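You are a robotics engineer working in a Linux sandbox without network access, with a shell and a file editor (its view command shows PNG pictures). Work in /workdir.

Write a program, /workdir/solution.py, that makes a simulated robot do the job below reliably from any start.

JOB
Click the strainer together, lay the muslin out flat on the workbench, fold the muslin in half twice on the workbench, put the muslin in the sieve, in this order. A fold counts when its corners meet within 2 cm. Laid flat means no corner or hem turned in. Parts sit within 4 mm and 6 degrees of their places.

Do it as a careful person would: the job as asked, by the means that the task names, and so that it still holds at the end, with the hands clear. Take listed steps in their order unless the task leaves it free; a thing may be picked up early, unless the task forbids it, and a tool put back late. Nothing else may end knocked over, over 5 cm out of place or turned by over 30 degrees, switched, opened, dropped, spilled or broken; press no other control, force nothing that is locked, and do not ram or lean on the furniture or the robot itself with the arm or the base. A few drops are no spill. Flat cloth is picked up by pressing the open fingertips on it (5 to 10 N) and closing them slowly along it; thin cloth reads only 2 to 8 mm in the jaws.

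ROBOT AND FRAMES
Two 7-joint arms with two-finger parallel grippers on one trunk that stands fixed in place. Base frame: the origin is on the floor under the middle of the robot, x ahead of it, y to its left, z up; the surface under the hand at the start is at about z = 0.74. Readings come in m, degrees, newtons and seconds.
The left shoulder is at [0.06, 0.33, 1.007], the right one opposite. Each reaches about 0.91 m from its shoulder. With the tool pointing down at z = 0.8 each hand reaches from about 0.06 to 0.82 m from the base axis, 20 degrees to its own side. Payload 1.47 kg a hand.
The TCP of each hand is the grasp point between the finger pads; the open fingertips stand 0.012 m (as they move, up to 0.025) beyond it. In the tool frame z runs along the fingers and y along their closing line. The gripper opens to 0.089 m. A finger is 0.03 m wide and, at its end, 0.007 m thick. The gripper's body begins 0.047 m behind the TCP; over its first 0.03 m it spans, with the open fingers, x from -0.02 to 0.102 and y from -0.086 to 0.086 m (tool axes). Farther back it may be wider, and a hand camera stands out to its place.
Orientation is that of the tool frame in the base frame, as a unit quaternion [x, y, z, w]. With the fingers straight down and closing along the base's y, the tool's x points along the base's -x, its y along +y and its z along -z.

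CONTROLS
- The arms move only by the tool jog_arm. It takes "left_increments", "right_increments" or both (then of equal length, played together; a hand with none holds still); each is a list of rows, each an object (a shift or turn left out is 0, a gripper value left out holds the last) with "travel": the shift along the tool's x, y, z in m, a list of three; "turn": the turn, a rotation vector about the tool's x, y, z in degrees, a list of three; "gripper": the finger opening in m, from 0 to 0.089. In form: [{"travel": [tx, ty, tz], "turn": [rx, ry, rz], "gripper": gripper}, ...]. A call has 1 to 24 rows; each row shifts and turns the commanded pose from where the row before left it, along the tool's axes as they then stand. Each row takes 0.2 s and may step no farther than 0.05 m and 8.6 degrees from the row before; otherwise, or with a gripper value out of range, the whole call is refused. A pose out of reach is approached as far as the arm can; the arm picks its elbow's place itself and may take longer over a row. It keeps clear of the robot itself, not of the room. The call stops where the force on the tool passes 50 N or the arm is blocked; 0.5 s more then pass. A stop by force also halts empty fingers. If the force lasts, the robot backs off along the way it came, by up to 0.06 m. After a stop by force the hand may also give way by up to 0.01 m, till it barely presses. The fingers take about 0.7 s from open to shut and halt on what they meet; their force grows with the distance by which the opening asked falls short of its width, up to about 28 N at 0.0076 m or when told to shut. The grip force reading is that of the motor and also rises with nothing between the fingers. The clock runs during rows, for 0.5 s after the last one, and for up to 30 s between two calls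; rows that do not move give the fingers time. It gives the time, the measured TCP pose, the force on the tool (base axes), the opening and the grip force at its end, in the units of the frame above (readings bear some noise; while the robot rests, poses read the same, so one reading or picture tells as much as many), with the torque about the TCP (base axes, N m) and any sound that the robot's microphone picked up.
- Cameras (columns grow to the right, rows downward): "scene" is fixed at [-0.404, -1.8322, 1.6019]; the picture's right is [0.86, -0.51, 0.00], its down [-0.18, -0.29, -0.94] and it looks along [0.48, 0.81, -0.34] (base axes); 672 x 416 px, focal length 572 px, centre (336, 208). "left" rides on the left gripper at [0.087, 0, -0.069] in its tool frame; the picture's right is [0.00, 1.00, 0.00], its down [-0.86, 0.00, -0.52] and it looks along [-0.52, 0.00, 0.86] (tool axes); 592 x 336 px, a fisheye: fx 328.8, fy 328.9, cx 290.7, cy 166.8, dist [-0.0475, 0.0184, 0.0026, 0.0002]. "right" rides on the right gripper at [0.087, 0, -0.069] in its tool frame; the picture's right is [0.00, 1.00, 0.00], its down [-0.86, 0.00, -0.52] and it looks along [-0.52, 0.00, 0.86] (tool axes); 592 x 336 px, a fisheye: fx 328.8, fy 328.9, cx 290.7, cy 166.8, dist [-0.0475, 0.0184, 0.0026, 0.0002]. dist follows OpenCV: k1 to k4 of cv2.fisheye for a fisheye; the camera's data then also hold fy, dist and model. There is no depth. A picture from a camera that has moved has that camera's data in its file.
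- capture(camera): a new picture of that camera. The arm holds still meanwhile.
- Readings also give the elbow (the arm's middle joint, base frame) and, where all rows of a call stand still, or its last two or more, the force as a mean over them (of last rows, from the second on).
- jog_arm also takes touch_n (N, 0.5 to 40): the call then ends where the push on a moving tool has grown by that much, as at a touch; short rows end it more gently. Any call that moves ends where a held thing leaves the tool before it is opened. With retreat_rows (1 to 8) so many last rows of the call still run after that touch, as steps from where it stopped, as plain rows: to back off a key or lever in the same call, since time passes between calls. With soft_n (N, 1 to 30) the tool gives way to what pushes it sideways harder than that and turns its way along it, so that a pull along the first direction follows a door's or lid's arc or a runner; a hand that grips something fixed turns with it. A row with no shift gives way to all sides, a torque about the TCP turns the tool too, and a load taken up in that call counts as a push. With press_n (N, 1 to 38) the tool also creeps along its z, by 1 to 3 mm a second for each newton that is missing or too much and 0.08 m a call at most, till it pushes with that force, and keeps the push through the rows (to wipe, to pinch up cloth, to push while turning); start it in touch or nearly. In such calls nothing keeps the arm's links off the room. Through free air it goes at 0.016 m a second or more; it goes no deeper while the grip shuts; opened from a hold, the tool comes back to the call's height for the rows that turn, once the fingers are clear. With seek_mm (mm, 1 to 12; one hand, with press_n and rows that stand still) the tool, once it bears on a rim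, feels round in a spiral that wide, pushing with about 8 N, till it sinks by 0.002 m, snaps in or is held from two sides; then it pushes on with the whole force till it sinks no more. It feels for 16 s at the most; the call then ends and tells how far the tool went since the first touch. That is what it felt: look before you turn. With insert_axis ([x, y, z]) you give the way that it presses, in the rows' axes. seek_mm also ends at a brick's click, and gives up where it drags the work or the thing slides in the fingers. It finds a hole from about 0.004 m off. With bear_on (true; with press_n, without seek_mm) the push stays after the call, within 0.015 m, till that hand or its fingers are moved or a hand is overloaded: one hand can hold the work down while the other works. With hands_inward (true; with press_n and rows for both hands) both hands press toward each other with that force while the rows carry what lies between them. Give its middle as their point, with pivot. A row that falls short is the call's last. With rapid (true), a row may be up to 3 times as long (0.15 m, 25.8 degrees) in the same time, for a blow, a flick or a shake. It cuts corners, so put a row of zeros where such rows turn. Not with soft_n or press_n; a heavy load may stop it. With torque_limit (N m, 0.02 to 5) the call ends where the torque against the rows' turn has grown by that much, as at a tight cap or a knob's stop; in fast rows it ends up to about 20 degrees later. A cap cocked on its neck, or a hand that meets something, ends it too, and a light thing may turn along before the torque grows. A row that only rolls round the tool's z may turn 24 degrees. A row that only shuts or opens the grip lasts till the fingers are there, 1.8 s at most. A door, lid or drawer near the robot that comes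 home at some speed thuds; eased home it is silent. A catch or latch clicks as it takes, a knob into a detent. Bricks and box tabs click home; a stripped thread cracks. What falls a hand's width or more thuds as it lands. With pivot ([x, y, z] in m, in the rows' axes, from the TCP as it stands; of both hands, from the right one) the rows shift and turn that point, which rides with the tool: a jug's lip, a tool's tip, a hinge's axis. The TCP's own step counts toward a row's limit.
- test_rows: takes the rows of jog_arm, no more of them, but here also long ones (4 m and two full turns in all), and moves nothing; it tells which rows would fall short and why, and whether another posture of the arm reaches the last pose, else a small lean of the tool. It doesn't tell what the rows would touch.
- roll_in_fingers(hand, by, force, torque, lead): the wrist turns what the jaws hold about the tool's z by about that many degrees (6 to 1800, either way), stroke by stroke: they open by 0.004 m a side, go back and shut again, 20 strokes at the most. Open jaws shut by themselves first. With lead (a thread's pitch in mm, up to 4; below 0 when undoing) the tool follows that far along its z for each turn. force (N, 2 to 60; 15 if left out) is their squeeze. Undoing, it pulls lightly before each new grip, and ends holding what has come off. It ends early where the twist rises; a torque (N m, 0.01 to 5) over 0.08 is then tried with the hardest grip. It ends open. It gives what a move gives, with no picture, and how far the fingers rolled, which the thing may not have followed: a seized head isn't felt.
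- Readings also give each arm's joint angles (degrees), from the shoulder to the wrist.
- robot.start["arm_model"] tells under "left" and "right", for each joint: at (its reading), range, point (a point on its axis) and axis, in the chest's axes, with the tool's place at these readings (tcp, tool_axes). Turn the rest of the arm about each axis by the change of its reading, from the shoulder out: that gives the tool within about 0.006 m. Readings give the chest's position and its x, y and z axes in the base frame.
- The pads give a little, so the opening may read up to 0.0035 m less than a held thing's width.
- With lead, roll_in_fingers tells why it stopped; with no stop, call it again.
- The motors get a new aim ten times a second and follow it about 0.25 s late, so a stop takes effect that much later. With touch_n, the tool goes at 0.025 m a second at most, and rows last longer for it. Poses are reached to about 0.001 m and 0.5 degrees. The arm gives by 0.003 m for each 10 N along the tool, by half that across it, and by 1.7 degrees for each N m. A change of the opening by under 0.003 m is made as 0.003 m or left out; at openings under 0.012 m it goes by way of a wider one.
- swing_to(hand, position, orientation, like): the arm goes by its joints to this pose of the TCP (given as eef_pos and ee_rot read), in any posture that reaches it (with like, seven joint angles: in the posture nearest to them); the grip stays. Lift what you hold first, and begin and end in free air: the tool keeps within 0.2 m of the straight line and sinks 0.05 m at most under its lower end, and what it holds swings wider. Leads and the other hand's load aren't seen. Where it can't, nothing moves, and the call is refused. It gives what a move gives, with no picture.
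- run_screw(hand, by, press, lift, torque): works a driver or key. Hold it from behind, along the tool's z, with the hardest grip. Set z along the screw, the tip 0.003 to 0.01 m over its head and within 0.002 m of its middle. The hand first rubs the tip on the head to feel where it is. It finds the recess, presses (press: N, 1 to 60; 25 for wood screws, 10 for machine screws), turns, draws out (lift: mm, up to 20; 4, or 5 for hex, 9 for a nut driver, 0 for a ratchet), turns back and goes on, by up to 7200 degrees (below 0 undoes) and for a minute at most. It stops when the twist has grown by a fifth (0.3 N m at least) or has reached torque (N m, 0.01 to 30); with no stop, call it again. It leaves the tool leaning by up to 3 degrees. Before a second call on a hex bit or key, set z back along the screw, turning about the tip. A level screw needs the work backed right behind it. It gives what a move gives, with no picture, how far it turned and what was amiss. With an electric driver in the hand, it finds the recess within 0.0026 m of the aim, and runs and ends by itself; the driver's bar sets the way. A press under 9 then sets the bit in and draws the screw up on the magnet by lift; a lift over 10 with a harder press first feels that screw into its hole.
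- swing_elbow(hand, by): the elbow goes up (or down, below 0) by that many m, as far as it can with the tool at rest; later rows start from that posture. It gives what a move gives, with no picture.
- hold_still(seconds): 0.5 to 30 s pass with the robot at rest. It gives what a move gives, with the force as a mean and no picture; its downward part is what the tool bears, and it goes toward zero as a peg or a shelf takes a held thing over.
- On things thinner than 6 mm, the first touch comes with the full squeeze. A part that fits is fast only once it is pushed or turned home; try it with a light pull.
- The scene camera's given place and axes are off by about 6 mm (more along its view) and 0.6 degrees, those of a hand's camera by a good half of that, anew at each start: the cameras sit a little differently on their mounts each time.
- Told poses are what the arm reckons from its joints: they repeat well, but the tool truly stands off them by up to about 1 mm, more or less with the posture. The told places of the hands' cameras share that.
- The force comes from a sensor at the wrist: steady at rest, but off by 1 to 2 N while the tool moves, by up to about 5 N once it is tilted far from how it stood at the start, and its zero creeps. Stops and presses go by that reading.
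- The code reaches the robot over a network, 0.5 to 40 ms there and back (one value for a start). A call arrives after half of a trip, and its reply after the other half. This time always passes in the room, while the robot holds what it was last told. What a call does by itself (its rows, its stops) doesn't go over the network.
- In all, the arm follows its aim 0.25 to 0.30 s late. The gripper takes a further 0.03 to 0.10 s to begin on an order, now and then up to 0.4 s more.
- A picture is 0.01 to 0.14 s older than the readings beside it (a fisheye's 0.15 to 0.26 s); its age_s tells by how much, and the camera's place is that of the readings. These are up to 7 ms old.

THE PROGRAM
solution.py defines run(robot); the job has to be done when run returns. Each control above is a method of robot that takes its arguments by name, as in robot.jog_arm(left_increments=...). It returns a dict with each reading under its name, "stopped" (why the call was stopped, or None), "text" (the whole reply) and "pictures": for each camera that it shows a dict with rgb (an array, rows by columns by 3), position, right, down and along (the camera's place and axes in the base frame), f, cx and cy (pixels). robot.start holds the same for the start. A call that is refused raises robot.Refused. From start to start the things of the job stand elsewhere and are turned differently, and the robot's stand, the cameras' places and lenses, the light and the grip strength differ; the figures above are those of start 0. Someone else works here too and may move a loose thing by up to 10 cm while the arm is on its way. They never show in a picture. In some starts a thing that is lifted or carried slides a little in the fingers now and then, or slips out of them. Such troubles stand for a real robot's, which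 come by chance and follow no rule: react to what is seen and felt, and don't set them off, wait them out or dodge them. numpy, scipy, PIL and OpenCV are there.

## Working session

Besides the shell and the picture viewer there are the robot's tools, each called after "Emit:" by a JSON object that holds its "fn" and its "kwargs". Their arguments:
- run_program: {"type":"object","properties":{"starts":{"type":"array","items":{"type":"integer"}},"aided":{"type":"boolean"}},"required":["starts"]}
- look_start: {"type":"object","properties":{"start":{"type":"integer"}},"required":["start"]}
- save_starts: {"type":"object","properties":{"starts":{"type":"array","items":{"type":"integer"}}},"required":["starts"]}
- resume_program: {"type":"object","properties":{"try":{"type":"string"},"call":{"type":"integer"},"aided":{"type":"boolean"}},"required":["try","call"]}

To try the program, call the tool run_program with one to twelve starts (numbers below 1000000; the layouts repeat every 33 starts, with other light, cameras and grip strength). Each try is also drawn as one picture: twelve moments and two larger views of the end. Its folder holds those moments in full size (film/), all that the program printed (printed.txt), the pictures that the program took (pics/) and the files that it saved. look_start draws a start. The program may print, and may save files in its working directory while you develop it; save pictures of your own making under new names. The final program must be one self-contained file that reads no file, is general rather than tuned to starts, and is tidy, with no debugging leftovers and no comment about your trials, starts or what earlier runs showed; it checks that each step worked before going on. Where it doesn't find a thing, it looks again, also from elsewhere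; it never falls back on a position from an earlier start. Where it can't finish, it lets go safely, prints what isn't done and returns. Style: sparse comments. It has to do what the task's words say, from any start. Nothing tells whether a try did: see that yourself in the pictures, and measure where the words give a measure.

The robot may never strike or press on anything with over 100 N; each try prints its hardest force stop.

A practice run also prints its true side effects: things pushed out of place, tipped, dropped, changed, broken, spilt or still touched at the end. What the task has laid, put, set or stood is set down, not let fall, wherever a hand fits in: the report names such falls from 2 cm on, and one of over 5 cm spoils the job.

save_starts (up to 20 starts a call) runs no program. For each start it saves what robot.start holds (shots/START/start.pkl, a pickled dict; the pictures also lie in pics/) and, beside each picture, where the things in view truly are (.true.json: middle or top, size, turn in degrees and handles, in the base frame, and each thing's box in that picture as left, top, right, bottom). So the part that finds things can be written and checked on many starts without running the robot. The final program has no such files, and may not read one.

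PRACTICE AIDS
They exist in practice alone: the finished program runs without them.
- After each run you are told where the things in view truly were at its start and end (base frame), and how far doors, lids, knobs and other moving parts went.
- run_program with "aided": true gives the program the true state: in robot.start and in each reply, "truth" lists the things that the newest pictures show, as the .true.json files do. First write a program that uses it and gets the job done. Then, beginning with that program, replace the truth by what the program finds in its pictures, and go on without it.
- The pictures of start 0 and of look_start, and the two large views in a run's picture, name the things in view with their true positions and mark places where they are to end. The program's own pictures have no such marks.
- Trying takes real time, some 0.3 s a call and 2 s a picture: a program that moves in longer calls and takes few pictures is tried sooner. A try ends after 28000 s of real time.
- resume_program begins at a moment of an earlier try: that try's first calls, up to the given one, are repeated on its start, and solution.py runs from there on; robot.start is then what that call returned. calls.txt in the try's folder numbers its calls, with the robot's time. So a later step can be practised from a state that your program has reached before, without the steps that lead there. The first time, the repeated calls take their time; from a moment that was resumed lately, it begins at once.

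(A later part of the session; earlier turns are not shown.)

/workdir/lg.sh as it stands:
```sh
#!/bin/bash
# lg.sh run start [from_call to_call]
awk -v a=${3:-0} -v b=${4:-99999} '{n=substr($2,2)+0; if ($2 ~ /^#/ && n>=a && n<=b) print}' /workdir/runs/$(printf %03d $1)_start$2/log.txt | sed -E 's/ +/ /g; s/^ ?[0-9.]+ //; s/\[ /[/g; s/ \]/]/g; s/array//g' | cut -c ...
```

Emit:
{"fn": "run_program", "kwargs": {"starts": [9,14,32,16,2,15,26,18,7,12], "aided": true}}

```text
start 9: the program ran to its end; ended at 328 s after 200 calls; force stops 0; side effects: none; picture: runs/052_start9/film.png
truly, at the start (base frame, m): catch basin middle [0.369, -0.296, 0.758], turned -91.0 degrees; mesh tray middle [0.507, 0.458, 0.769], turned -100.0 degrees; drain plug middle [0.298, 0.296, 0.766], turned -138.0 degrees; stand leg middle [0.399, 0.246, 0.79], turned 129.0 degrees; stand leg middle [0.388, 0.289, 0.79], turned 115.0 degrees; stand leg middle [0.324, 0.494, 0.781], turned -28.0 degrees; stand leg middle [0.471, 0.292, 0.79], turned -114.0 degrees; muslin middle [0.611, -0.287, 0.76], its own corners [[0.703, -0.225, 0.741], [0.667, -0.337, 0.741], [0.614, -0.439, 0.756], [0.481, -0.223, 0.746]], 34% lying open; workbench top [0.63, 0.3, 0.74], turned -90.0 degrees; sieve top [0.507, 0.458, 0.764], turned -100.0 degrees; strainer board middle [0.455, 0.355, 0.751], turned -90.0 degrees
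truly, at the end (base frame, m): catch basin middle [0.331, -0.35, 0.758], turned -90.0 degrees; mesh tray middle [0.507, 0.458, 0.769], turned -100.0 degrees; drain plug middle [0.298, 0.296, 0.766], turned -138.0 degrees; stand leg middle [0.399, 0.246, 0.79], turned 129.0 degrees; stand leg middle [0.388, 0.289, 0.79], turned 115.0 degrees; stand leg middle [0.324, 0.494, 0.781], turned -28.0 degrees; stand leg middle [0.471, 0.292, 0.79], turned -114.0 degrees; muslin middle [0.431, -0.007, 0.743], its own corners [[0.58, 0.042, 0.741], [0.598, -0.144, 0.741], [0.274, -0.165, 0.741], [0.273, 0.165, 0.741]], 80% lying open; workbench top [0.63, 0.3, 0.74], turned -90.0 degrees; sieve top [0.507, 0.458, 0.764], turned -100.0 degrees; strainer board middle [0.455, 0.355, 0.751], turned -90.0 degrees
trying again: the left hand fell short
trying again: the right hand fell short
trying again: the left hand fell short
trying again: the left hand fell short
EXC RuntimeError('too many')

start 14: the program ran to its end; ended at 1074 s after 584 calls; force stops 0; side effects: none; picture: runs/052_start14/film.png
truly, at the start (base frame, m): catch basin middle [0.421, -0.212, 0.758], turned -91.0 degrees; mesh tray middle [0.606, 0.398, 0.769], turned 1.0 degrees; drain plug middle [0.408, 0.288, 0.766], turned -171.0 degrees; stand leg middle [0.409, 0.518, 0.751], turned 151.0 degrees; stand leg middle [0.36, 0.469, 0.751], turned -161.0 degrees; stand leg middle [0.375, 0.339, 0.79], turned 92.0 degrees; stand leg middle [0.313, 0.318, 0.781], turned 28.0 degrees; muslin middle [0.661, -0.237, 0.76], its own corners [[0.753, -0.175, 0.741], [0.717, -0.287, 0.741], [0.666, -0.388, 0.755], [0.532, -0.17, 0.748]], 34% lying open; workbench top [0.68, 0.35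, 0.74], turned -90.0 degrees; sieve top [0.606, 0.398, 0.764], turned 1.0 degrees; strainer board middle [0.535, 0.306, 0.751], turned -89.0 degrees; strainer leaflet middle [0.872, 0.102, 0.873], turned -83.0 degrees
truly, at the end (base frame, m): catch basin middle [0.382, -0.33, 0.758], turned -90.0 degrees; mesh tray middle [0.606, 0.398, 0.769], turned 1.0 degrees; drain plug middle [0.408, 0.288, 0.766], turned -171.0 degrees; stand leg middle [0.409, 0.518, 0.751], turned 151.0 degrees; stand leg middle [0.36, 0.469, 0.751], turned -161.0 degrees; stand leg middle [0.375, 0.339, 0.79], turned 92.0 degrees; stand leg middle [0.313, 0.318, 0.781], turned 28.0 degrees; muslin middle [0.485, -0.012, 0.741], its own corners [[0.652, -0.093, 0.741], [0.323, -0.092, 0.741], [0.324, -0.098, 0.742], [0.64, -0.091, 0.742]], 50% lying open; workbench top [0.68, 0.35, 0.74], turned -90.0 degrees; sieve top [0.606, 0.398, 0.764], turned 1.0 degrees; strainer board middle [0.535, 0.306, 0.751], turned -89.0 degrees
trying again: the muslin does not line up with the edge
trying again: the muslin does not line up with the edge
trying again: the muslin does not line up with the edge
trying again: the muslin does not line up with the edge
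EXC Failed('the muslin does not line up with the edge')

start 32: the program ran to its end; ended at 329 s after 201 calls; force stops 0; side effects: none; picture: runs/052_start32/film.png
truly, at the start (base frame, m): catch basin middle [0.366, -0.158, 0.758], turned -90.0 degrees; mesh tray middle [0.55, 0.393, 0.769], turned 75.0 degrees; drain plug middle [0.298, 0.494, 0.766], turned 126.0 degrees; stand leg middle [0.347, 0.444, 0.79], turned -93.0 degrees; stand leg middle [0.271, 0.593, 0.781], turned 58.0 degrees; stand leg middle [0.348, 0.324, 0.79], turned 3.0 degrees; stand leg middle [0.319, 0.398, 0.79], turned 39.0 degrees; muslin middle [0.611, -0.188, 0.759], its own corners [[0.703, -0.125, 0.741], [0.667, -0.237, 0.741], [0.618, -0.339, 0.752], [0.48, -0.121, 0.742]], 35% lying open; workbench top [0.63, 0.4, 0.74], turned -90.0 degrees; sieve top [0.549, 0.394, 0.764], turned 75.0 degrees
truly, at the end (base frame, m): catch basin middle [0.331, -0.279, 0.758], turned -90.0 degrees; mesh tray middle [0.55, 0.393, 0.769], turned 75.0 degrees; drain plug middle [0.298, 0.494, 0.766], turned 126.0 degrees; stand leg middle [0.347, 0.444, 0.79], turned -93.0 degrees; stand leg middle [0.271, 0.593, 0.781], turned 58.0 degrees; stand leg middle [0.348, 0.324, 0.79], turned 3.0 degrees; stand leg middle [0.319, 0.398, 0.79], turned 39.0 degrees; muslin middle [0.438, 0.034, 0.743], its own corners [[0.59, 0.094, 0.741], [0.603, -0.107, 0.741], [0.279, -0.126, 0.741], [0.28, 0.201, 0.741]], 82% lying open; workbench top [0.63, 0.4, 0.74], turned -90.0 degrees; sieve top [0.549, 0.394, 0.764], turned 75.0 degrees
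trying again: the left hand fell short
trying again: the left hand fell short
trying again: the left hand fell short
trying again: the left hand fell short
EXC RuntimeError('too many')

start 16: the program ran to its end; ended at 409 s after 242 calls; force stops 0; side effects: none; picture: runs/052_start16/film.png
truly, at the start (base frame, m): catch basin middle [0.408, -0.144, 0.758], turned -91.0 degrees; mesh tray middle [0.605, 0.517, 0.773], turned 177.0 degrees; drain plug middle [0.322, 0.587, 0.757], turned 13.0 degrees; stand leg middle [0.404, 0.567, 0.79], turned 39.0 degrees; stand leg middle [0.341, 0.524, 0.79], turned -31.0 degrees; stand leg middle [0.569, 0.345, 0.79], turned 38.0 degrees; stand leg middle [0.429, 0.354, 0.79], turned -122.0 degrees; muslin middle [0.66, -0.188, 0.759], its own corners [[0.753, -0.125, 0.741], [0.717, -0.237, 0.741], [0.666, -0.339, 0.754], [0.53, -0.122, 0.742]], 35% lying open; workbench top [0.68, 0.4, 0.74], turned -90.0 degrees; sieve top [0.605, 0.517, 0.767], turned 177.0 degrees; strainer board middle [0.519, 0.469, 0.751], turned -89.0 degrees
truly, at the end (base frame, m): catch basin middle [0.382, -0.278, 0.758], turned -90.0 degrees; mesh tray middle [0.605, 0.517, 0.773], turned 177.0 degrees; drain plug middle [0.322, 0.587, 0.757], turned 13.0 degrees; stand leg middle [0.404, 0.567, 0.79], turned 39.0 degrees; stand leg middle [0.341, 0.524, 0.79], turned -31.0 degrees; stand leg middle [0.569, 0.345, 0.79], turned 38.0 degrees; stand leg middle [0.429, 0.354, 0.79], turned -122.0 degrees; muslin middle [0.512, 0.031, 0.744], its own corners [[0.643, 0.082, 0.741], [0.668, -0.097, 0.741], [0.377, -0.141, 0.741], [0.343, 0.184, 0.741]], 77% lying open; workbench top [0.68, 0.4, 0.74],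 turned -90.0 degrees; sieve top [0.605, 0.517, 0.767], turned 177.0 degrees
trying again: the left hand fell short
trying again: the left hand fell short
trying again: the left hand fell short
trying again: the left hand fell short
EXC RuntimeError('too many')

start 2: the program ran to its end; ended at 1050 s after 573 calls; force stops 0; side effects: none; picture: runs/052_start2/film.png
truly, at the start (base frame, m): catch basin middle [0.52, -0.145, 0.758], turned -83.0 degrees; mesh tray middle [0.713, 0.388, 0.769], turned 89.0 degrees; drain plug middle [0.631, 0.539, 0.766], turned -17.0 degrees; stand leg middle [0.542, 0.548, 0.79], turned -2.0 degrees; stand leg middle [0.571, 0.46, 0.79], turned 176.0 degrees; stand leg middle [0.398, 0.591, 0.751], turned -90.0 degrees; stand leg middle [0.411, 0.384, 0.781], turned 101.0 degrees; muslin middle [0.761, -0.187, 0.76], its own corners [[0.853, -0.125, 0.741], [0.817, -0.237, 0.741], [0.764, -0.337, 0.76], [0.629, -0.12, 0.741]], 34% lying open; workbench top [0.78, 0.4, 0.74], turned -90.0 degrees; sieve top [0.713, 0.388, 0.764], turned 89.0 degrees; strainer board middle [0.629, 0.447, 0.751], turned -89.0 degrees
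truly, at the end (base frame, m): catch basin middle [0.484, -0.28, 0.758], turned -90.0 degrees; mesh tray middle [0.713, 0.388, 0.769], turned 89.0 degrees; drain plug middle [0.631, 0.539, 0.766], turned -17.0 degrees; stand leg middle [0.542, 0.548, 0.79], turned -2.0 degrees; stand leg middle [0.571, 0.46, 0.79], turned 176.0 degrees; stand leg middle [0.398, 0.591, 0.751], turned -90.0 degrees; stand leg middle [0.411, 0.384, 0.781], turned 101.0 degrees; muslin middle [0.587, 0.038, 0.742], its own corners [[0.748, -0.049, 0.741], [0.419, -0.026, 0.741], [0.424, -0.045, 0.741], [0.733, -0.046, 0.742]], 49% lying open; workbench top [0.78, 0.4, 0.74], turned -90.0 degrees; sieve top [0.713, 0.388, 0.764], turned 89.0 degrees
trying again: the muslin does not line up with the edge
trying again: the muslin does not line up with the edge
trying again: the muslin does not line up with the edge
trying again: the muslin does not line up with the edge
EXC Failed('the muslin does not line up with the edge')

start 15: the program ran to its end; ended at 342 s after 196 calls; force stops 0; side effects: strain leg1 on the floor; picture: runs/052_start15/film.png
truly, at the start (base frame, m): catch basin middle [0.417, -0.297, 0.758], turned -87.0 degrees; mesh tray middle [0.601, 0.312, 0.773], turned -83.0 degrees; drain plug middle [0.423, 0.393, 0.757], turned 174.0 degrees; stand leg middle [0.339, 0.306, 0.79], turned 75.0 degrees; stand leg middle [0.355, 0.115, 0.781], turned -6.0 degrees; stand leg middle [0.41, 0.252, 0.79], turned 51.0 degrees; stand leg middle [0.413, 0.332, 0.79], turned 52.0 degrees; muslin middle [0.661, -0.388, 0.759], its own corners [[0.753, -0.326, 0.741], [0.717, -0.437, 0.741], [0.665, -0.538, 0.757], [0.531, -0.317, 0.742]],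 35% lying open; workbench top [0.68, 0.2, 0.74], turned -90.0 degrees; sieve top [0.601, 0.312, 0.767], turned -83.0 degrees; strainer board middle [0.505, 0.255, 0.751], turned -90.0 degrees
truly, at the end (base frame, m): catch basin middle [0.381, -0.433, 0.758], turned -90.0 degrees; mesh tray middle [0.601, 0.312, 0.773], turned -83.0 degrees; drain plug middle [0.423, 0.393, 0.757], turned 174.0 degrees; stand leg middle [0.339, 0.306, 0.79], turned 75.0 degrees; stand leg middle [0.239, 0.173, 0.011], turned 8.0 degrees; stand leg middle [0.41, 0.252, 0.79], turned 51.0 degrees; stand leg middle [0.413, 0.332, 0.79], turned 52.0 degrees; muslin middle [0.48, -0.055, 0.745], its own corners [[0.498, -0.132, 0.742], [0.557, -0.087, 0.741], [0.595, 0.106, 0.741], [0.524, 0.036, 0.741]], 36% lying open; workbench top [0.68, 0.2, 0.74], turned -90.0 degrees; sieve top [0.601, 0.312, 0.767], turned -83.0 degrees; strainer board middle [0.505, 0.255, 0.751], turned -90.0 degrees
trying again: the left hand fell short
EXC RuntimeError('too many')

start 26: the program ran to its end; ended at 1088 s after 590 calls; force stops 0; side effects: none; picture: runs/052_start26/film.png
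truly, at the start (base frame, m): catch basin middle [0.478, -0.178, 0.758], turned -86.0 degrees; mesh tray middle [0.662, 0.482, 0.773], turned 173.0 degrees; drain plug middle [0.363, 0.382, 0.757], turned -67.0 degrees; stand leg middle [0.365, 0.544, 0.781], turned 167.0 degrees; stand leg middle [0.41, 0.462, 0.79], turned 56.0 degrees; stand leg middle [0.503, 0.322, 0.79], turned -69.0 degrees; stand leg middle [0.495, 0.415, 0.79], turned 134.0 degrees; muslin middle [0.711, -0.238, 0.761], its own corners [[0.803, -0.175, 0.741], [0.767, -0.287, 0.741], [0.715, -0.389, 0.755], [0.588, -0.166, 0.754]], 33% lying open; workbench top [0.73, 0.35, 0.74], turned -90.0 degrees; sieve top [0.662, 0.482, 0.767], turned 173.0 degrees; strainer board middle [0.586, 0.439, 0.751], turned -81.0 degrees
truly, at the end (base frame, m): catch basin middle [0.433, -0.327, 0.758], turned -90.0 degrees; mesh tray middle [0.662, 0.482, 0.773], turned 173.0 degrees; drain plug middle [0.363, 0.382, 0.757], turned -67.0 degrees; stand leg middle [0.365, 0.544, 0.781], turned 167.0 degrees; stand leg middle [0.41, 0.462, 0.79], turned 56.0 degrees; stand leg middle [0.503, 0.322, 0.79], turned -69.0 degrees; stand leg middle [0.495, 0.415, 0.79], turned 134.0 degrees; muslin middle [0.538, 0.004, 0.743], its own corners [[0.695, -0.086, 0.741], [0.37, -0.065, 0.741], [0.387, -0.09, 0.741], [0.675, -0.068, 0.742]], 49% lying open; workbench top [0.73, 0.35, 0.74], turned -90.0 degrees; sieve top [0.662, 0.482, 0.767], turned 173.0 degrees
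trying again: the muslin does not line up with the edge
trying again: the muslin does not line up with the edge
trying again: the muslin does not line up with the edge
trying again: the muslin does not line up with the edge
EXC Failed('the muslin does not line up with the edge')

start 18: the program ran to its end; ended at 1111 s after 615 calls; force stops 0; side effects: strain leg3 on the floor; picture: runs/052_start18/film.png
truly, at the start (base frame, m): catch basin middle [0.517, -0.324, 0.758], turned -87.0 degrees; mesh tray middle [0.683, 0.333, 0.773], turned -84.0 degrees; drain plug middle [0.46, 0.353, 0.766], turned -125.0 degrees; stand leg middle [0.4, 0.287, 0.751], turned 95.0 degrees; stand leg middle [0.533, 0.351, 0.79], turned -51.0 degrees; stand leg middle [0.518, 0.294, 0.79], turned 28.0 degrees; stand leg middle [0.588, 0.066, 0.781], turned -146.0 degrees; muslin middle [0.761, -0.338, 0.759], its own corners [[0.853, -0.275, 0.741], [0.817, -0.387, 0.741], [0.768, -0.489, 0.752], [0.63, -0.271, 0.742]], 35% lying open; workbench top [0.78, 0.25, 0.74], turned -90.0 degrees; sieve top [0.683, 0.333, 0.767], turned -84.0 degrees; strainer board middle [0.623, 0.327, 0.751], turned -84.0 degrees
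truly, at the end (base frame, m): catch basin middle [0.483, -0.383, 0.758], turned -90.0 degrees; mesh tray middle [0.683, 0.333, 0.773], turned -84.0 degrees; drain plug middle [0.46, 0.353, 0.766], turned -125.0 degrees; stand leg middle [0.4, 0.287, 0.751], turned 95.0 degrees; stand leg middle [0.533, 0.351, 0.79], turned -51.0 degrees; stand leg middle [0.518, 0.294, 0.79], turned 28.0 degrees; muslin middle [0.539, -0.009, 0.742], its own corners [[0.633, 0.151, 0.741], [0.619, -0.183, 0.741], [0.63, -0.156, 0.742], [0.567, 0.174, 0.744]], 54% lying open; workbench top [0.78, 0.25, 0.74], turned -90.0 degrees; sieve top [0.683, 0.333, 0.767], turned -84.0 degrees; strainer board middle [0.623, 0.327, 0.751], turned -84.0 degrees
trying again: the muslin does not line up with the edge
trying again: the muslin does not line up with the edge
trying again: the muslin does not line up with the edge
trying again: the muslin does not line up with the edge
EXC RuntimeError('too many')

start 7: the program ran to its end; ended at 335 s after 205 calls; force stops 0; side effects: none; picture: runs/052_start7/film.png
truly, at the start (base frame, m): catch basin middle [0.373, -0.278, 0.758], turned -96.0 degrees; mesh tray middle [0.542, 0.324, 0.773], turned -176.0 degrees; drain plug middle [0.372, 0.362, 0.766], turned 169.0 degrees; stand leg middle [0.347, 0.491, 0.79], turned -60.0 degrees; stand leg middle [0.313, 0.399, 0.79], turned -170.0 degrees; stand leg middle [0.281, 0.35, 0.79], turned -53.0 degrees; stand leg middle [0.336, 0.25, 0.79], turned 113.0 degrees; muslin middle [0.611, -0.288, 0.76], its own corners [[0.703, -0.225, 0.741], [0.667, -0.337, 0.741], [0.616, -0.435, 0.761], [0.49, -0.223, 0.759]], 33% lying open; workbench top [0.63, 0.3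, 0.74], turned -90.0 degrees; sieve top [0.542, 0.324, 0.767], turned -176.0 degrees; strainer board middle [0.451, 0.353, 0.751], turned -99.0 degrees; strainer leaflet middle [0.808, 0.068, 0.873], turned -90.0 degrees
truly, at the end (base frame, m): catch basin middle [0.332, -0.35, 0.758], turned -90.0 degrees; mesh tray middle [0.542, 0.324, 0.773], turned -176.0 degrees; drain plug middle [0.372, 0.362, 0.766], turned 169.0 degrees; stand leg middle [0.347, 0.491, 0.79], turned -60.0 degrees; stand leg middle [0.313, 0.399, 0.79], turned -170.0 degrees; stand leg middle [0.281, 0.35, 0.79], turned -53.0 degrees; stand leg middle [0.336, 0.25, 0.79], turned 113.0 degrees; muslin middle [0.437, -0.008, 0.743], its own corners [[0.588, 0.036, 0.741], [0.602, -0.147, 0.741], [0.278, -0.162, 0.741], [0.287, 0.168, 0.741]], 78% lying open; workbench top [0.63, 0.3, 0.74], turned -90.0 degrees; sieve top [0.542, 0.324, 0.767], turned -176.0 degrees; strainer board middle [0.451, 0.353, 0.751], turned -99.0 degrees
trying again: the left hand fell short
trying again: the left hand fell short
trying again: the left hand fell short
trying again: the left hand fell short
EXC RuntimeError('too many')

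start 12: the program ran to its end; ended at 319 s after 189 calls; force stops 1, the hardest at 50 N; side effects: none; picture: runs/052_start12/film.png
truly, at the start (base frame, m): catch basin middle [0.419, -0.261, 0.758], turned -84.0 degrees; mesh tray middle [0.564, 0.269, 0.769], turned -99.0 degrees; drain plug middle [0.293, 0.352, 0.753], turned 94.0 degrees; stand leg middle [0.425, 0.453, 0.79], turned 41.0 degrees; stand leg middle [0.473, 0.457, 0.79], turned -19.0 degrees; stand leg middle [0.373, 0.542, 0.781], turned 126.0 degrees; stand leg middle [0.375, 0.43, 0.79], turned -6.0 degrees; muslin middle [0.661, -0.238, 0.759], its own corners [[0.753, -0.175, 0.741], [0.717, -0.287, 0.741], [0.668, -0.389, 0.752], [0.53, -0.171, 0.742]], 35% lying open; workbench top [0.68, 0.35, 0.74], turned -90.0 degrees; sieve top [0.564, 0.269, 0.764], turned -99.0 degrees; strainer board middle [0.505, 0.405, 0.751], turned -90.0 degrees
truly, at the end (base frame, m): catch basin middle [0.386, -0.33, 0.758], turned -90.0 degrees; mesh tray middle [0.562, 0.269, 0.769], turned -99.0 degrees; drain plug middle [0.293, 0.352, 0.753], turned 94.0 degrees; stand leg middle [0.425, 0.453, 0.79], turned 41.0 degrees; stand leg middle [0.473, 0.457, 0.79], turned -19.0 degrees; stand leg middle [0.373, 0.542, 0.781], turned 126.0 degrees; stand leg middle [0.375, 0.43, 0.79], turned -6.0 degrees; muslin middle [0.517, 0.028, 0.751], its own corners [[0.559, 0.167, 0.741], [0.577, -0.162, 0.741], [0.611, -0.041, 0.741], [0.478, 0.205, 0.765]], 39% lying open; workbench top [0.68, 0.35, 0.74], turned -90.0 degrees; sieve top [0.562, 0.269, 0.764], turned -99.0 degrees; strainer board middle [0.505, 0.405, 0.751], turned -90.0 degrees; strainer leaflet middle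 [0.865, 0.176, 0.873], turned -86.0 degrees
trying again: the left hand fell short
trying again: stopped in row 3 (left hand): the force on the tool passed its limit at 50 N (the readings are from after the stop); the commanded pose is now the measured one
trying again: the fingers did not come down on the muslin
EXC RuntimeError('too many')
```

```bash
cd /workdir; for s in 9 16 12; do echo == $s; W=260 ./lg.sh 52 $s | grep -B2 '!!.*\(reach\|limit\)' | grep -v '^--' | head -9; done; echo; W=200 ./lg.sh 52 14 50 260 | grep -v ' \. [lr] ' | grep -v corners
```

```text
== 9
#93 . l [0.244 0.1371 0.7488] [17 -6 40 170 -99 24 63] F [-0.1, 0.1, 0.5] g 0.0852 0.0 
#93 . r [0.2423 -0.1373 0.7484] [56 -5 0 170 -100 27 63] F [0.0, -0.2, 0.1] g 0.0848 0.0 
#93 !! ["left hand out of reach, approached as far as the arm can: row 13 (row 13: the arm would meet the robot's body; short by 0.013 m and 0.0 degrees)", "right hand out of reach, approached as far as the arm can: row 13 (row 13: the arm would meet the robot
#122 . l [0.2574 0.137 0.7433] [30 -2 24 168 -105 26 65] F [0.0, 0.1, 0.7] g 0.0848 0.0 
#122 . r [0.2424 -0.1363 0.7484] [52 -5 4 170 -100 27 63] F [0.1, 0.3, 0.2] g 0.0848 0.1 
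#122 !! ["right hand out of reach, approached as far as the arm can: row 13 (row 13: the arm would meet the robot's body; short by 0.014 m and 0.0 degrees)"]
#151 . l [0.2428 0.1374 0.7479] [36 -5 21 170 -99 26 63] F [0.0, 0.0, 0.6] g 0.0848 0.0 
#151 . r [0.2421 -0.1382 0.7486] [47 -5 10 170 -99 27 62] F [0.0, -0.1, 0.2] g 0.0848 0.0 
#151 !! ["left hand out of reach, approached as far as the arm can: row 13 (row 13: the arm would meet the robot's body; short by 0.013 m and 0.0 degrees)", "right hand out of reach, approached as far as the arm can: row 13 (row 13: the arm would meet the robo
== 16
#92 . l [0.3179 0.175 0.8688] [175 78 -103 174 75 46 -89] F [-0.7, 0.7, -0.2] g 0.0853 0.0 
#92 . r [0.3076 -0.1022 0.8569] [34 -26 17 168 -50 23 6] F [-0.7, -0.7, -0.4] g 0.0853 0.0 
#92 !! ["left hand out of reach, approached as far as the arm can: row 5 (row 5: the arm would meet the robot's body; short by 0.015 m and 0.0 degrees)"]
#127 . l [0.2664 0.174 0.8059] [57 -34 -17 181 -84 30 26] F [-0.5, 0.3, -0.5] g 0.0015 14.4 
#127 . r [0.2672 -0.1017 0.8195] [37 -22 22 170 -60 23 23] F [-0.8, -0.3, 0.3] g 0.0015 27.7 
#127 !! ["left hand out of reach, approached as far as the arm can: row 3 (row 3: the arm would meet the robot's body; short by 0.013 m and 0.0 degrees)"]
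#129 . l [0.2664 0.1743 0.7683] [58 -16 -16 176 -105 26 51] F [-1.1, 0.5, -0.4] g 0.0161 0.0 
#130 . l [0.2662 0.1738 0.8063] [58 -34 -18 181 -84 31 26] F [-1.3, 0.7, -0.3] g 0.0161 0.1 
#130 !! ["left hand out of reach, approached as far as the arm can: row 3 (row 3: the arm would meet the robot's body; short by 0.02 m and 0.0 degrees)"]
== 12
#134 . l [0.5185 0.1359 1.0688] [59 5 -38 96 3 80 -69] F [-0.3, 0.1, -0.4] g 0.0015 22.8 
#134 . r [0.5131 -0.1353 1.0467] [-152 -41 169 45 -173 -94 110] F [-0.1, -0.4, -0.2] g 0.0015 22.8 
#134 !! ['right hand out of reach, approached as far as the arm can: row 6 (row 6: joint 5, 6 at its end (1 is at the shoulder); short by 0.022 m and 0.0 degree']
#141 . l [0.5182 0.1348 0.9608] [62 8 -41 111 6 64 -71] F [-0.3, 0.3, -0.3] g 0.0015 23.0 
#141 . r [0.5142 -0.1339 0.9498] [-152 -37 172 68 -175 -75 -176] F [-0.1, 0.0, 0.1] g 0.0155 0.0 
#141 !! ['right hand out of reach, approached as far as the arm can: row 15 (row 15: joint 5, 7 at its end (1 is at the shoulder); short by 0.001 m and 7.0 degr']
#142 . r [0.5101 -0.139 0.9581] [-152 -36 171 69 -175 -76 -176] F [0.4, 0.1, 0.2] g 0.0155 0.1 
#142 !! ['right hand out of reach, approached as far as the arm can: row 1 (row 1: joint 5, 7 at its end (1 is at the shoulder); short by 0.023 m and 0.0 degree']
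#143 . r [0.5065 -0.1437 0.9646] [-152 -34 171 70 -175 -76 -176] F [-0.1, 0.1, -0.1] g 0.0155 0.1 

#65 CLOTH look [0.643 -0.272] [0.24 0.229] yaw -78.7 area 0.333 [25. 39. 62. 73.] [[753, -175, 741], [717, -287, 741], [665, -388, 755], [530, -169, 741]] top 0.802 open 0.34 sides [118 114 258 223]
#65 STATE None
#65 over 0.024
#78 CLOTH look [0.566 -0.014] [0.338 0.315] yaw -85.1 area 0.649 [15. 155. 3. 63.] [[695, -21, 741], [733, -91, 741], [424, -194, 741], [409, 143, 741]] top 0.777 open 0.64 sides [80 326 337 330]
#83 CLOTH look [0.566 -0.015] [0.336 0.314] yaw -85.0 area 0.646 [15. 154. 3. 64.] [[695, -21, 741], [733, -91, 741], [424, -194, 741], [409, 143, 741]] top 0.777 open 0.64 sides [80 326 337 330]
#83 STATE None
#83 over 0.012
#83 hem [0.41 0.138 0.74] [0.426 -0.194 0.74] 2.7591076586202803 0.16436863762307746
#95 CLOTH snap [[584, 43, 741], [595, -156, 741], [274, -177, 760], [275, 149, 758]] top 0.764 open 0.79 sides [199 322 326 327]
#99 taut True 0.14275
#100 CLOTH snap [[547, 142, 766], [523, -168, 769], [531, -183, 1103], [531, 156, 1101]] top 1.103 open 0.06 sides [311 334 339 336]
#108 CLOTH look [0.434 -0.012] [0.34 0.3] yaw -90.0 area 0.914 [4. 6. 0. 14.] [[580, 159, 741], [577, -170, 741], [269, -179, 709], [266, 155, 709]] top 0.744 open 0.93 sides [329 310 334 316]
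#122 CLOTH look [0.479 -0.01] [0.34 0.334] yaw 0.4 area 1.027 [0. 3. 13. 4.] [[645, 159, 741], [641, -169, 741], [308, -178, 741], [308, 158, 741]] top 0.744 open 0.99 sides [328 333 336 337]
#122 STATE 0
#122 line up [-0.0493 -0.005 0.] -0.35367318987846375
#134 CLOTH look [0.442 -0.016] [0.34 0.316] yaw -90.0 area 0.966 [0. 6. 2. 14.] [[597, 154, 741], [592, -175, 741], [264, -182, 729], [263, 154, 732]] top 0.745 open 0.98 sides [329 328 336 334]
#134 line up [-0.0011 -0. 0.] 0.0
#134 fold [([0.579, 0.125, 0.74]), ([0.5721, -0.151 , 0.74])] 20
#139 CLOTH snap [[591, 156, 741], [588, -175, 741], [268, -176, 771], [270, 149, 767]] top 0.771 open 0.97 sides [331 321 325 322]
#143 CLOTH snap [[604, 157, 741], [594, -175, 741], [580, -174, 775], [585, 150, 771]] top 0.775 open 0.49 sides [332 37 324 36]
#150 CLOTH look [0.519 -0.012] [0.339 0.169] yaw 88.9 area 0.517 [5. 5. 5. 3.] [[603, 158, 741], [594, -175, 741], [600, -178, 742], [606, 153, 741]] top 0.747 open 0.5 sides [333 7 331 6]
#150 STATE 1
#150 line up [-0.0877 -0.0611 0.] 91.12329864501953
#161 CLOTH look [0.486 -0.013] [0.335 0.167] yaw -0.4 area 0.508 [4. 4. 5. 3.] [[318, 73, 741], [649, 65, 741], [653, 72, 742], [324, 75, 741]] top 0.748 open 0.5 sides [331 8 329 6]
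#161 line up [-0.0552 -0.0605 0.] 90.38452911376953
#173 CLOTH look [0.487 -0.013] [0.337 0.167] yaw -88.4 area 0.511 [3. 4. 3. 3.] [[408, -183, 741], [404, 149, 741], [397, 152, 742], [405, -177, 741]] top 0.749 open 0.51 sides [332 8 329 7]
#173 line up [-0.0558 -0.0596 0.] 88.44131577014923
#184 CLOTH look [0.486 -0.013] [0.334 0.168] yaw 1.1 area 0.506 [2. 4. 5. 3.] [[654, -92, 741], [324, -93, 741], [320, -100, 742], [648, -94, 741]] top 0.75 open 0.5 sides [330 8 328 6]
#184 line up [-0.0554 -0.0599 0.] 88.92583012580872
#196 CLOTH look [0.487 -0.014] [0.336 0.168] yaw -88.2 area 0.513 [2. 4. 4. 3.] [[565, 158, 741], [570, -173, 741], [576, -176, 742], [567, 152, 741]] top 0.75 open 0.5 sides [331 7 328 6]
#196 line up [-0.0564 -0.0595 0.] 88.19883918762207
#207 CLOTH look [0.488 -0.013] [0.336 0.167] yaw 1.6 area 0.507 [2. 4. 6. 3.] [[317, 66, 741], [649, 69, 741], [652, 75, 742], [323, 68, 741]] top 0.75 open 0.51 sides [332 7 329 6]
#207 line up [-0.0567 -0.0601 0.] 88.38646113872528
#219 CLOTH look [0.496 -0.015] [0.335 0.168] yaw 80.6 area 0.506 [3. 4. 5. 3.] [[387, -165, 741], [446, 159, 741], [440, 164, 742], [387, -157, 741]] top 0.754 open 0.51 sides [329 8 325 8]
#219 line up [-0.0651 -0.0581 0.] 99.3720932006836
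#230 CLOTH look [0.485 -0.014] [0.335 0.167] yaw 2.4 area 0.506 [4. 3. 5. 4.] [[653, -91, 741], [324, -97, 741], [321, -103, 742], [646, -92, 741]] top 0.754 open 0.51 sides [329 7 325 7]
#230 PRINT trying again: the muslin does not line up with the edge
#236 CLOTH look [0.486 -0.014] [0.335 0.167] yaw 2.2 area 0.506 [3. 4. 5. 3.] [[653, -91, 741], [324, -97, 741], [321, -103, 742], [646, -92, 741]] top 0.754 open 0.51 sides [329 7 325 7]
#236 STATE 1
#236 line up [-0.0546 -0.0589 0.] 87.7974021434784
#248 CLOTH look [0.488 -0.013] [0.336 0.169] yaw 87.8 area 0.512 [3. 6. 3. 3.] [[578, 151, 741], [560, -177, 741], [566, -181, 742], [578, 143, 741]] top 0.754 open 0.5 sides [328 7 324 8]
#248 line up [-0.0571 -0.0602 0.] 92.20259857177734
#259 CLOTH look [0.487 -0.013] [0.336 0.167] yaw 2.2 area 0.506 [3. 3. 6. 3.] [[316, 66, 741], [647, 70, 741], [650, 77, 742], [324, 67, 741]] top 0.754 open 0.5 sides [331 8 326 8]
#259 line up [-0.0557 -0.06 0.] 87.81835865974426
```

```bash
cd /workdir; W=70 ./lg.sh 52 16 56 93 | grep ' \. l' | cut -d F -f1 | paste - - ; echo; W=70 ./lg.sh 52 12 56 135 | grep ' \. r' | cut -d F -f1| paste - - ; for s in 2 26 18 15; do echo == $s; W=210 ./lg.sh 52 $s 70 165 | grep -v ' \. [lr] ' | grep -v 'corners\|STATE\|line up'; done
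```

```text
#61 . l [0.3598 0.4302 1.0007] [1 -33 -16 140 -9 72 -10] 	#62 . l [0.6358 -0.0429 1.1313] [23 31 -3 60 41 76 -75] 
#67 . l [0.5281 -0.1045 0.9256] [50 49 -21 53 23 91 33] 	#68 . l [0.5357 -0.1375 0.8086] [51 62 -20 49 26 82 34] 
#69 . l [0.535 -0.1356 0.7785] [51 64 -20 51 26 78 33] 	#70 . l [0.5355 -0.1355 0.7679] [51 64 -20 51 26 77 33] 
#71 . l [0.4437 0.1129 0.7677] [53 23 -26 124 22 48 12] 	#72 . l [0.4201 0.1774 0.768] [51 16 -29 135 18 44 8] 
#73 . l [0.4198 0.1776 0.8276] [52 7 -32 134 10 52 14] 	#74 . l [0.4197 0.1774 0.9301] [52 -5 -30 126 2 69 21] 
#75 . l [0.4692 0.1997 1.1309] [67 -29 -55 115 17 73 -80] 	#79 . l [0.4694 0.2002 1.1306] [67 -29 -55 115 17 73 -80] 
#80 . l [0.5634 0.1967 1.1301] [108 -18 -99 95 23 77 -86] 	#84 . l [0.4639 0.1417 0.9254] [110 44 -99 123 46 73 -12] 
#85 . l [0.4611 0.1433 0.8034] [100 48 -80 129 59 58 -17] 	#86 . l [0.4637 0.1431 0.779] [97 49 -75 129 62 56 -18] 
#87 . l [0.4634 0.143 0.7653] [96 50 -73 129 64 55 -19] 	#89 . l [0.3066 0.1571 0.7651] [137 43 -90 158 67 47 -11] 
#90 . l [0.3057 0.157 0.824] [148 49 -108 157 56 58 -6] 	#91 . l [0.3686 0.174 0.9246] [166 62 -120 166 56 36 -92] 
#92 . l [0.3179 0.175 0.8688] [175 78 -103 174 75 46 -89] 	#93 . l [0.3179 0.175 0.8688] [175 78 -103 174 75 46 -89] 

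#58 . r [0.3836 -0.3306 0.9797] [-13 -30 11 142 6 68 -91] 	#61 . r [0.3836 -0.3308 0.9797] [-13 -30 11 142 6 68 -91] 
#62 . r [0.6415 -0.4183 1.1313] [-26 44 1 34 40 115 -102] 	#67 . r [0.5335 -0.1853 0.9262] [19 16 -4 102 4 74 12] 
#68 . r [0.5332 -0.1862 0.8065] [18 25 -3 110 5 57 11] 	#69 . r [0.5337 -0.1864 0.7798] [18 28 -3 110 5 53 11] 
#70 . r [0.5342 -0.1864 0.768] [18 30 -3 110 5 52 10] 	#71 . r [0.4463 0.064 0.7679] [39 37 5 98 6 54 38] 
#72 . r [0.419 0.1406 0.7679] [45 44 6 87 5 58 45] 	#73 . r [0.419 0.1402 0.8275] [45 38 6 86 5 64 46] 
#74 . r [0.4191 0.14 0.9294] [44 32 7 78 5 78 47] 	#75 . r [0.4736 -0.1634 1.1309] [16 -13 -12 113 39 80 -94] 
#79 . r [0.4738 -0.1633 1.131] [16 -13 -12 112 39 80 -93] 	#80 . r [0.5612 -0.1692 1.1315] [14 5 -15 93 43 84 -96] 
#84 . r [0.4524 -0.1334 0.9237] [25 -3 2 128 0 55 -62] 	#85 . r [0.4513 -0.1341 0.8041] [25 10 2 135 -1 35 -61] 
#86 . r [0.4517 -0.133 0.7779] [25 14 2 135 -2 31 -60] 	#88 . r [0.4521 -0.1329 0.7656] [25 16 2 136 -2 29 -60] 
#89 . r [0.3081 -0.1188 0.7655] [32 -1 9 158 0 22 -49] 	#90 . r [0.3073 -0.1193 0.8246] [32 -13 9 157 3 36 -51] 
#91 . r [0.3701 -0.1377 0.9232] [18 -35 21 165 -21 23 -34] 	#92 . r [0.3082 -0.1378 0.7409] [29 4 13 162 -115 24 64] 
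#93 . r [0.2681 -0.1374 0.7701] [33 -10 17 170 -96 22 52] 	#96 . r [0.268 -0.1378 0.8197] [40 -29 12 177 -63 22 19] 
#97 . r [0.4818 -0.135 0.9337] [56 2 -31 121 1 58 -66] 	#98 . r [0.5301 -0.1354 1.1132] [50 8 -31 84 4 89 -71] 
#99 . r [0.5315 -0.1454 1.1148] [50 8 -31 85 4 89 -72] 	#101 . r [0.523 -0.1447 0.9402] [52 -2 -28 127 -10 41 -59] 
#102 . r [0.2599 -0.1448 0.7696] [62 -12 -22 169 -12 23 -39] 	#103 . r [0.2622 -0.1447 0.8351] [59 -27 -19 166 -13 41 -38] 
#104 . r [0.2618 -0.1437 0.9294] [59 -39 -15 156 -10 63 -38] 	#105 . r [0.4713 -0.1639 1.1316] [77 -32 -57 116 12 68 -73] 
#109 . r [0.4535 0.0493 0.9124] [79 22 -40 103 16 60 33] 	#110 . r [0.4535 0.0511 0.7912] [73 33 -32 108 24 46 28] 
#111 . r [0.4541 0.0494 0.7657] [74 36 -32 109 27 42 26] 	#112 . r [0.4534 0.0504 0.7533] [73 38 -31 109 28 41 25] 
#113 . r [0.519 0.0512 0.7531] [64 45 -29 95 28 47 23] 	#114 . r [0.519 0.0504 0.812] [66 39 -32 95 24 53 25] 
#115 . r [0.5199 0.0501 0.9285] [67 31 -36 88 19 68 28] 	#116 . r [0.4713 -0.1633 1.131] [60 -22 -48 115 25 72 -83] 
#120 . r [0.3393 -0.1184 0.9242] [51 -21 -13 144 -6 56 -50] 	#121 . r [0.3406 -0.1172 0.8043] [51 -4 -14 152 -2 32 -54] 
#122 . r [0.3403 -0.118 0.7783] [51 1 -14 154 1 26 -55] 	#124 . r [0.3412 -0.1177 0.7655] [51 3 -14 154 2 23 -57] 
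#125 . r [0.3039 -0.1197 0.7653] [53 -1 -12 160 -1 21 -48] 	#126 . r [0.3031 -0.1211 0.8238] [51 -14 -11 158 -5 35 -46] 
#127 . r [0.3699 -0.137 0.9242] [33 -33 5 163 -38 28 -22] 	#128 . r [0.3089 -0.1379 0.7397] [-18 7 60 162 -114 30 61] 
#129 . r [0.2684 -0.1376 0.7699] [-12 -20 62 169 -95 8 56] 	#132 . r [0.2682 -0.1382 0.8201] [-24 -55 70 162 -114 -30 81] 
#133 . r [0.4812 -0.1351 0.935] [-114 -52 102 86 -129 -82 77] 	#134 . r [0.5131 -0.1353 1.0467] [-152 -41 169 45 -173 -94 110] 
== 2
#79 CLOTH look [0.657 0.041] [0.334 0.302] yaw -83.1 area 0.662 [23. 116. 3. 61.] [[782, 38, 741], [822, -29, 741], [526, -143, 741], [508, 193, 741]] top 0.784 open 0.66 sides [78 317 336 315]
#84 CLOTH look [0.658 0.041] [0.335 0.303] yaw -83.4 area 0.661 [22. 117. 3. 62.] [[782, 38, 741], [822, -29, 741], [526, -143, 741], [508, 193, 741]] top 0.784 open 0.66 sides [78 317 336 315]
#84 over 0.02
#84 hem [0.51 0.192 0.74] [0.53 -0.142 0.74] 3.42679315729049 0.15046978550319
#96 CLOTH snap [[686, 153, 741], [680, -115, 741], [368, -123, 769], [368, 191, 770]] top 0.772 open 0.87 sides [268 313 314 322]
#100 taut True 0.14350000000000002
#101 CLOTH snap [[647, 196, 779], [633, -121, 781], [633, -130, 1115], [632, 199, 1115]] top 1.115 open 0.05 sides [317 334 329 336]
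#109 CLOTH look [0.525 0.035] [0.334 0.282] yaw -90.0 area 0.849 [0. 6. 0. 13.] [[663, 199, 741], [657, -128, 741], [367, -133, 690], [371, 200, 690]] top 0.744 open 0.86 sides [327 294 333 296]
#123 CLOTH look [0.557 0.034] [0.338 0.336] yaw 0.0 area 1.021 [6. 3. 10. 6.] [[728, 199, 741], [722, -127, 741], [389, -134, 741], [390, 201, 741]] top 0.744 open 1.0 sides [326 333 335 338]
#135 CLOTH look [0.542 0.034] [0.336 0.316] yaw -90.0 area 0.964 [0. 4. 2. 11.] [[701, 200, 741], [695, -128, 741], [364, -133, 732], [366, 201, 731]] top 0.744 open 0.99 sides [328 331 334 335]
#135 fold [([0.6781, 0.173 , 0.74]), ([0.6724, -0.103 , 0.74])] 8
#140 CLOTH snap [[693, 207, 741], [694, -124, 741], [372, -130, 764], [370, 195, 767]] top 0.767 open 0.98 sides [331 323 325 324]
#144 CLOTH snap [[703, 207, 741], [694, -124, 741], [675, -130, 771], [681, 194, 772]] top 0.772 open 0.5 sides [331 36 324 40]
#151 CLOTH look [0.618 0.039] [0.339 0.167] yaw 88.1 area 0.507 [8. 6. 7. 4.] [[703, 207, 741], [694, -124, 741], [689, -133, 742], [708, 196, 742]] top 0.755 open 0.51 sides [331 10 330 12]
#162 CLOTH look [0.589 0.033] [0.336 0.171] yaw -1.4 area 0.512 [4. 5. 8. 6.] [[421, 118, 741], [751, 110, 741], [760, 108, 742], [431, 122, 742]] top 0.753 open 0.51 sides [330 9 329 11]
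== 26
#78 CLOTH look [0.612 -0.005] [0.33 0.31] yaw -86.3 area 0.608 [24. 160. 2. 59.] [[739, -43, 741], [778, -86, 741], [467, -180, 741], [474, 153, 741]] top 0.782 open 0.61 sides [58 325 333 330]
#83 CLOTH look [0.612 -0.005] [0.331 0.311] yaw -86.4 area 0.609 [23. 159. 1. 60.] [[739, -43, 741], [778, -86, 741], [467, -180, 741], [474, 153, 741]] top 0.782 open 0.61 sides [58 325 333 330]
#83 over 0.012
#83 hem [0.472 0.15 0.74] [0.468 -0.18 0.74] -0.6944602875497594 0.23917513722972536
#95 CLOTH snap [[627, 57, 741], [643, -134, 741], [322, -162, 761], [322, 156, 762]] top 0.766 open 0.76 sides [192 323 318 321]
#99 taut True 0.14455
#100 CLOTH snap [[601, 155, 774], [574, -150, 770], [580, -171, 1103], [580, 165, 1105]] top 1.11 open 0.06 sides [306 334 336 332]
#108 CLOTH look [0.474 0.008] [0.34 0.295] yaw -87.4 area 0.871 [15. 5. 0. 16.] [[610, 186, 741], [625, -143, 741], [314, -169, 710], [317, 161, 691]] top 0.745 open 0.9 sides [329 314 331 298]
#122 CLOTH look [0.514 0.011] [0.34 0.338] yaw 3.9 area 1.019 [2. 6. 11. 7.] [[674, 185, 741], [689, -142, 741], [357, -169, 741], [340, 163, 741]] top 0.744 open 1.0 sides [327 333 332 335]
#134 CLOTH look [0.579 0.009] [0.339 0.335] yaw 3.5 area 1.016 [2. 7. 10. 3.] [[739, 185, 741], [752, -143, 741], [421, -168, 741], [405, 163, 741]] top 0.744 open 0.99 sides [328 332 331 335]
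#146 CLOTH look [0.491 0.001] [0.338 0.314] yaw -90.0 area 0.958 [0. 3. 0. 11.] [[649, 168, 741], [643, -162, 741], [312, -166, 733], [316, 165, 735]] top 0.744 open 0.98 sides [330 331 331 333]
#146 fold [([0.6272, 0.141 , 0.74]), ([0.6187, -0.135 , 0.74])] 20
#151 CLOTH snap [[647, 170, 741], [643, -162, 741], [319, -165, 764], [322, 160, 764]] top 0.764 open 0.98 sides [332 325 325 326]
#155 CLOTH snap [[661, 170, 741], [642, -161, 741], [625, -163, 766], [634, 162, 769]] top 0.769 open 0.51 sides [332 30 325 40]
#162 CLOTH look [0.569 0.006] [0.339 0.167] yaw 87.7 area 0.511 [12. 1. 4. 3.] [[661, 170, 741], [642, -161, 741], [634, -165, 742], [652, 164, 742]] top 0.757 open 0.51 sides [332 9 329 11]
== 18
#81 CLOTH look [0.706 -0.283] [0.185 0.105] yaw -4.8 area 0.124 [8. 7. 54. 27.] [[853, -275, 741], [817, -387, 741], [766, -489, 757], [621, -228, 742]] top 0.802 open 0.39 sides [118 115 299 237]
#86 CLOTH look [0.739 -0.36] [0.264 0.246] yaw -90.0 area 0.403 [4. 40. 78. 80.] [[853, -275, 741], [817, -387, 741], [766, -489, 757], [621, -228, 742]] top 0.802 open 0.39 sides [118 115 299 237]
#86 over 0.02
#99 CLOTH look [0.614 -0.01] [0.334 0.323] yaw -82.4 area 0.608 [75. 133. 17. 19.] [[763, -80, 741], [796, -136, 741], [474, -180, 741], [523, 148, 741]] top 0.779 open 0.59 sides [65 325 332 331]
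#99 over 0.024
#99 hem [0.522 0.146 0.74] [0.474 -0.18 0.74] -8.376005477426702 0.24287012589428947
#111 CLOTH snap [[661, 20, 741], [681, -125, 741], [366, -162, 773], [383, 142, 746]] top 0.773 open 0.67 sides [146 319 306 304]
#115 taut True 0.14905000000000002
#116 CLOTH snap [[658, 143, 786], [626, -165, 786], [630, -175, 1119], [630, 156, 1088]] top 1.119 open 0.07 sides [310 333 332 304]
#124 CLOTH look [0.522 -0.009] [0.336 0.279] yaw -89.6 area 0.835 [3. 10. 0. 12.] [[653, 162, 741], [660, -168, 741], [367, -176, 691], [376, 155, 695]] top 0.764 open 0.85 sides [330 297 331 281]
#138 CLOTH look [0.557 -0.01] [0.34 0.338] yaw -90.0 area 1.016 [6. 10. 3. 13.] [[717, 162, 741], [724, -168, 741], [390, -179, 741], [392, 155, 741]] top 0.763 open 0.99 sides [330 334 334 325]
#150 CLOTH look [0.541 -0.011] [0.34 0.317] yaw -89.6 area 0.961 [2. 9. 0. 13.] [[692, 161, 741], [700, -169, 741], [366, -182, 738], [372, 153, 731]] top 0.763 open 0.99 sides [330 334 335 320]
#150 fold [([0.664, 0.131, 0.74]), ([0.6822, -0.145 , 0.74])] 8
#155 CLOTH snap [[690, 162, 741], [700, -169, 741], [372, -178, 762], [372, 148, 765]] top 0.765 open 0.98 sides [331 329 326 319]
#159 CLOTH snap [[690, 161, 741], [709, -171, 741], [685, -172, 766], [667, 154, 770]] top 0.77 open 0.48 sides [333 35 327 38]
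== 15
#79 CLOTH look [0.544 -0.087] [0.334 0.308] yaw 84.3 area 0.656 [59. 2. 126. 18.] [[655, -122, 741], [689, -185, 741], [373, -237, 741], [426, 94, 742]] top 0.785 open 0.65 sides [72 320 335 315]
#79 over 0.024
#79 hem [0.428 0.092 0.74] [0.376 -0.236 0.74] -9.00850374202517 0.20538810969563134
#88 !! ["right hand out of reach, approached as far as the arm can: row 6 (row 6: the arm would meet the robot's body; short by 0.009 m and 0.0 degrees)"]
#88 PRINT trying again: the left hand fell short
#97 CLOTH look [0.433 -0.066] [0.328 0.298] yaw -90.0 area 0.746 [0. 81. 0. 34.] [[572, 11, 745], [582, -195, 741], [264, -228, 720], [268, 103, 720]] top 0.777 open 0.78 sides [206 320 331 319]
#108 CLOTH look [0.468 -0.047] [0.342 0.328] yaw -90.0 area 0.865 [21. 97. 2. 13.] [[625, 0, 741], [630, -205, 741], [303, -217, 741], [320, 112, 742]] top 0.775 open 0.84 sides [205 327 329 325]
#108 over 0.012
#108 hem [0.306 -0.218 0.74] [0.63 -0.204 0.74] 92.47420446817046 0.16717489263514063
#108 hem [0.622 0. 0.74] [0.356 0.124 0.74] -114.9933052622597 0.6702081928813681
#118 taut False 0.1577
#119 CLOTH snap [[590, -208, 1030], [558, -230, 911], [542, -217, 751], [515, -153, 807]] top 1.115 open 0.1 sides [125 161 89 242]
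#122 !! ['heard: thud, thud, thud']
#127 CLOTH look [0.429 -0.207] [0.304 0.138] yaw -9.2 area 0.276 [18. 23. 70. 26.] [[350, -206, 750], [429, -216, 744], [587, -201, 741], [488, -189, 741]] top 0.768 open 0.32 sides [80 159 100 139]
#132 CLOTH look [0.429 -0.204] [0.305 0.139] yaw -8.6 area 0.278 [21. 22. 68. 28.] [[350, -206, 750], [429, -216, 744], [587, -201, 741], [488, -189, 741]] top 0.768 open 0.32 sides [80 159 100 139]
#146 CLOTH look [0.473 -0.203] [0.35 0.138] yaw -9.1 area 0.303 [16. 56. 72. 27.] [[416, -205, 747], [496, -216, 744], [651, -201, 741], [551, -189, 741]] top 0.771 open 0.32 sides [81 156 101 136]
#151 CLOTH look [0.472 -0.201] [0.349 0.139] yaw -8.4 area 0.309 [20. 54. 68. 28.] [[416, -205, 747], [496, -216, 744], [651, -201, 741], [551, -189, 741]] top 0.771 open 0.32 sides [81 156 101 136]
#151 over 0.016
#163 CLOTH look [0.43 0.033] [0.305 0.144] yaw -6.7 area 0.285 [17. 18. 67. 30.] [[355, 26, 750], [436, 19, 744], [589, 41, 741], [489, 47, 741]] top 0.768 open 0.32 sides [82 155 100 136]
```

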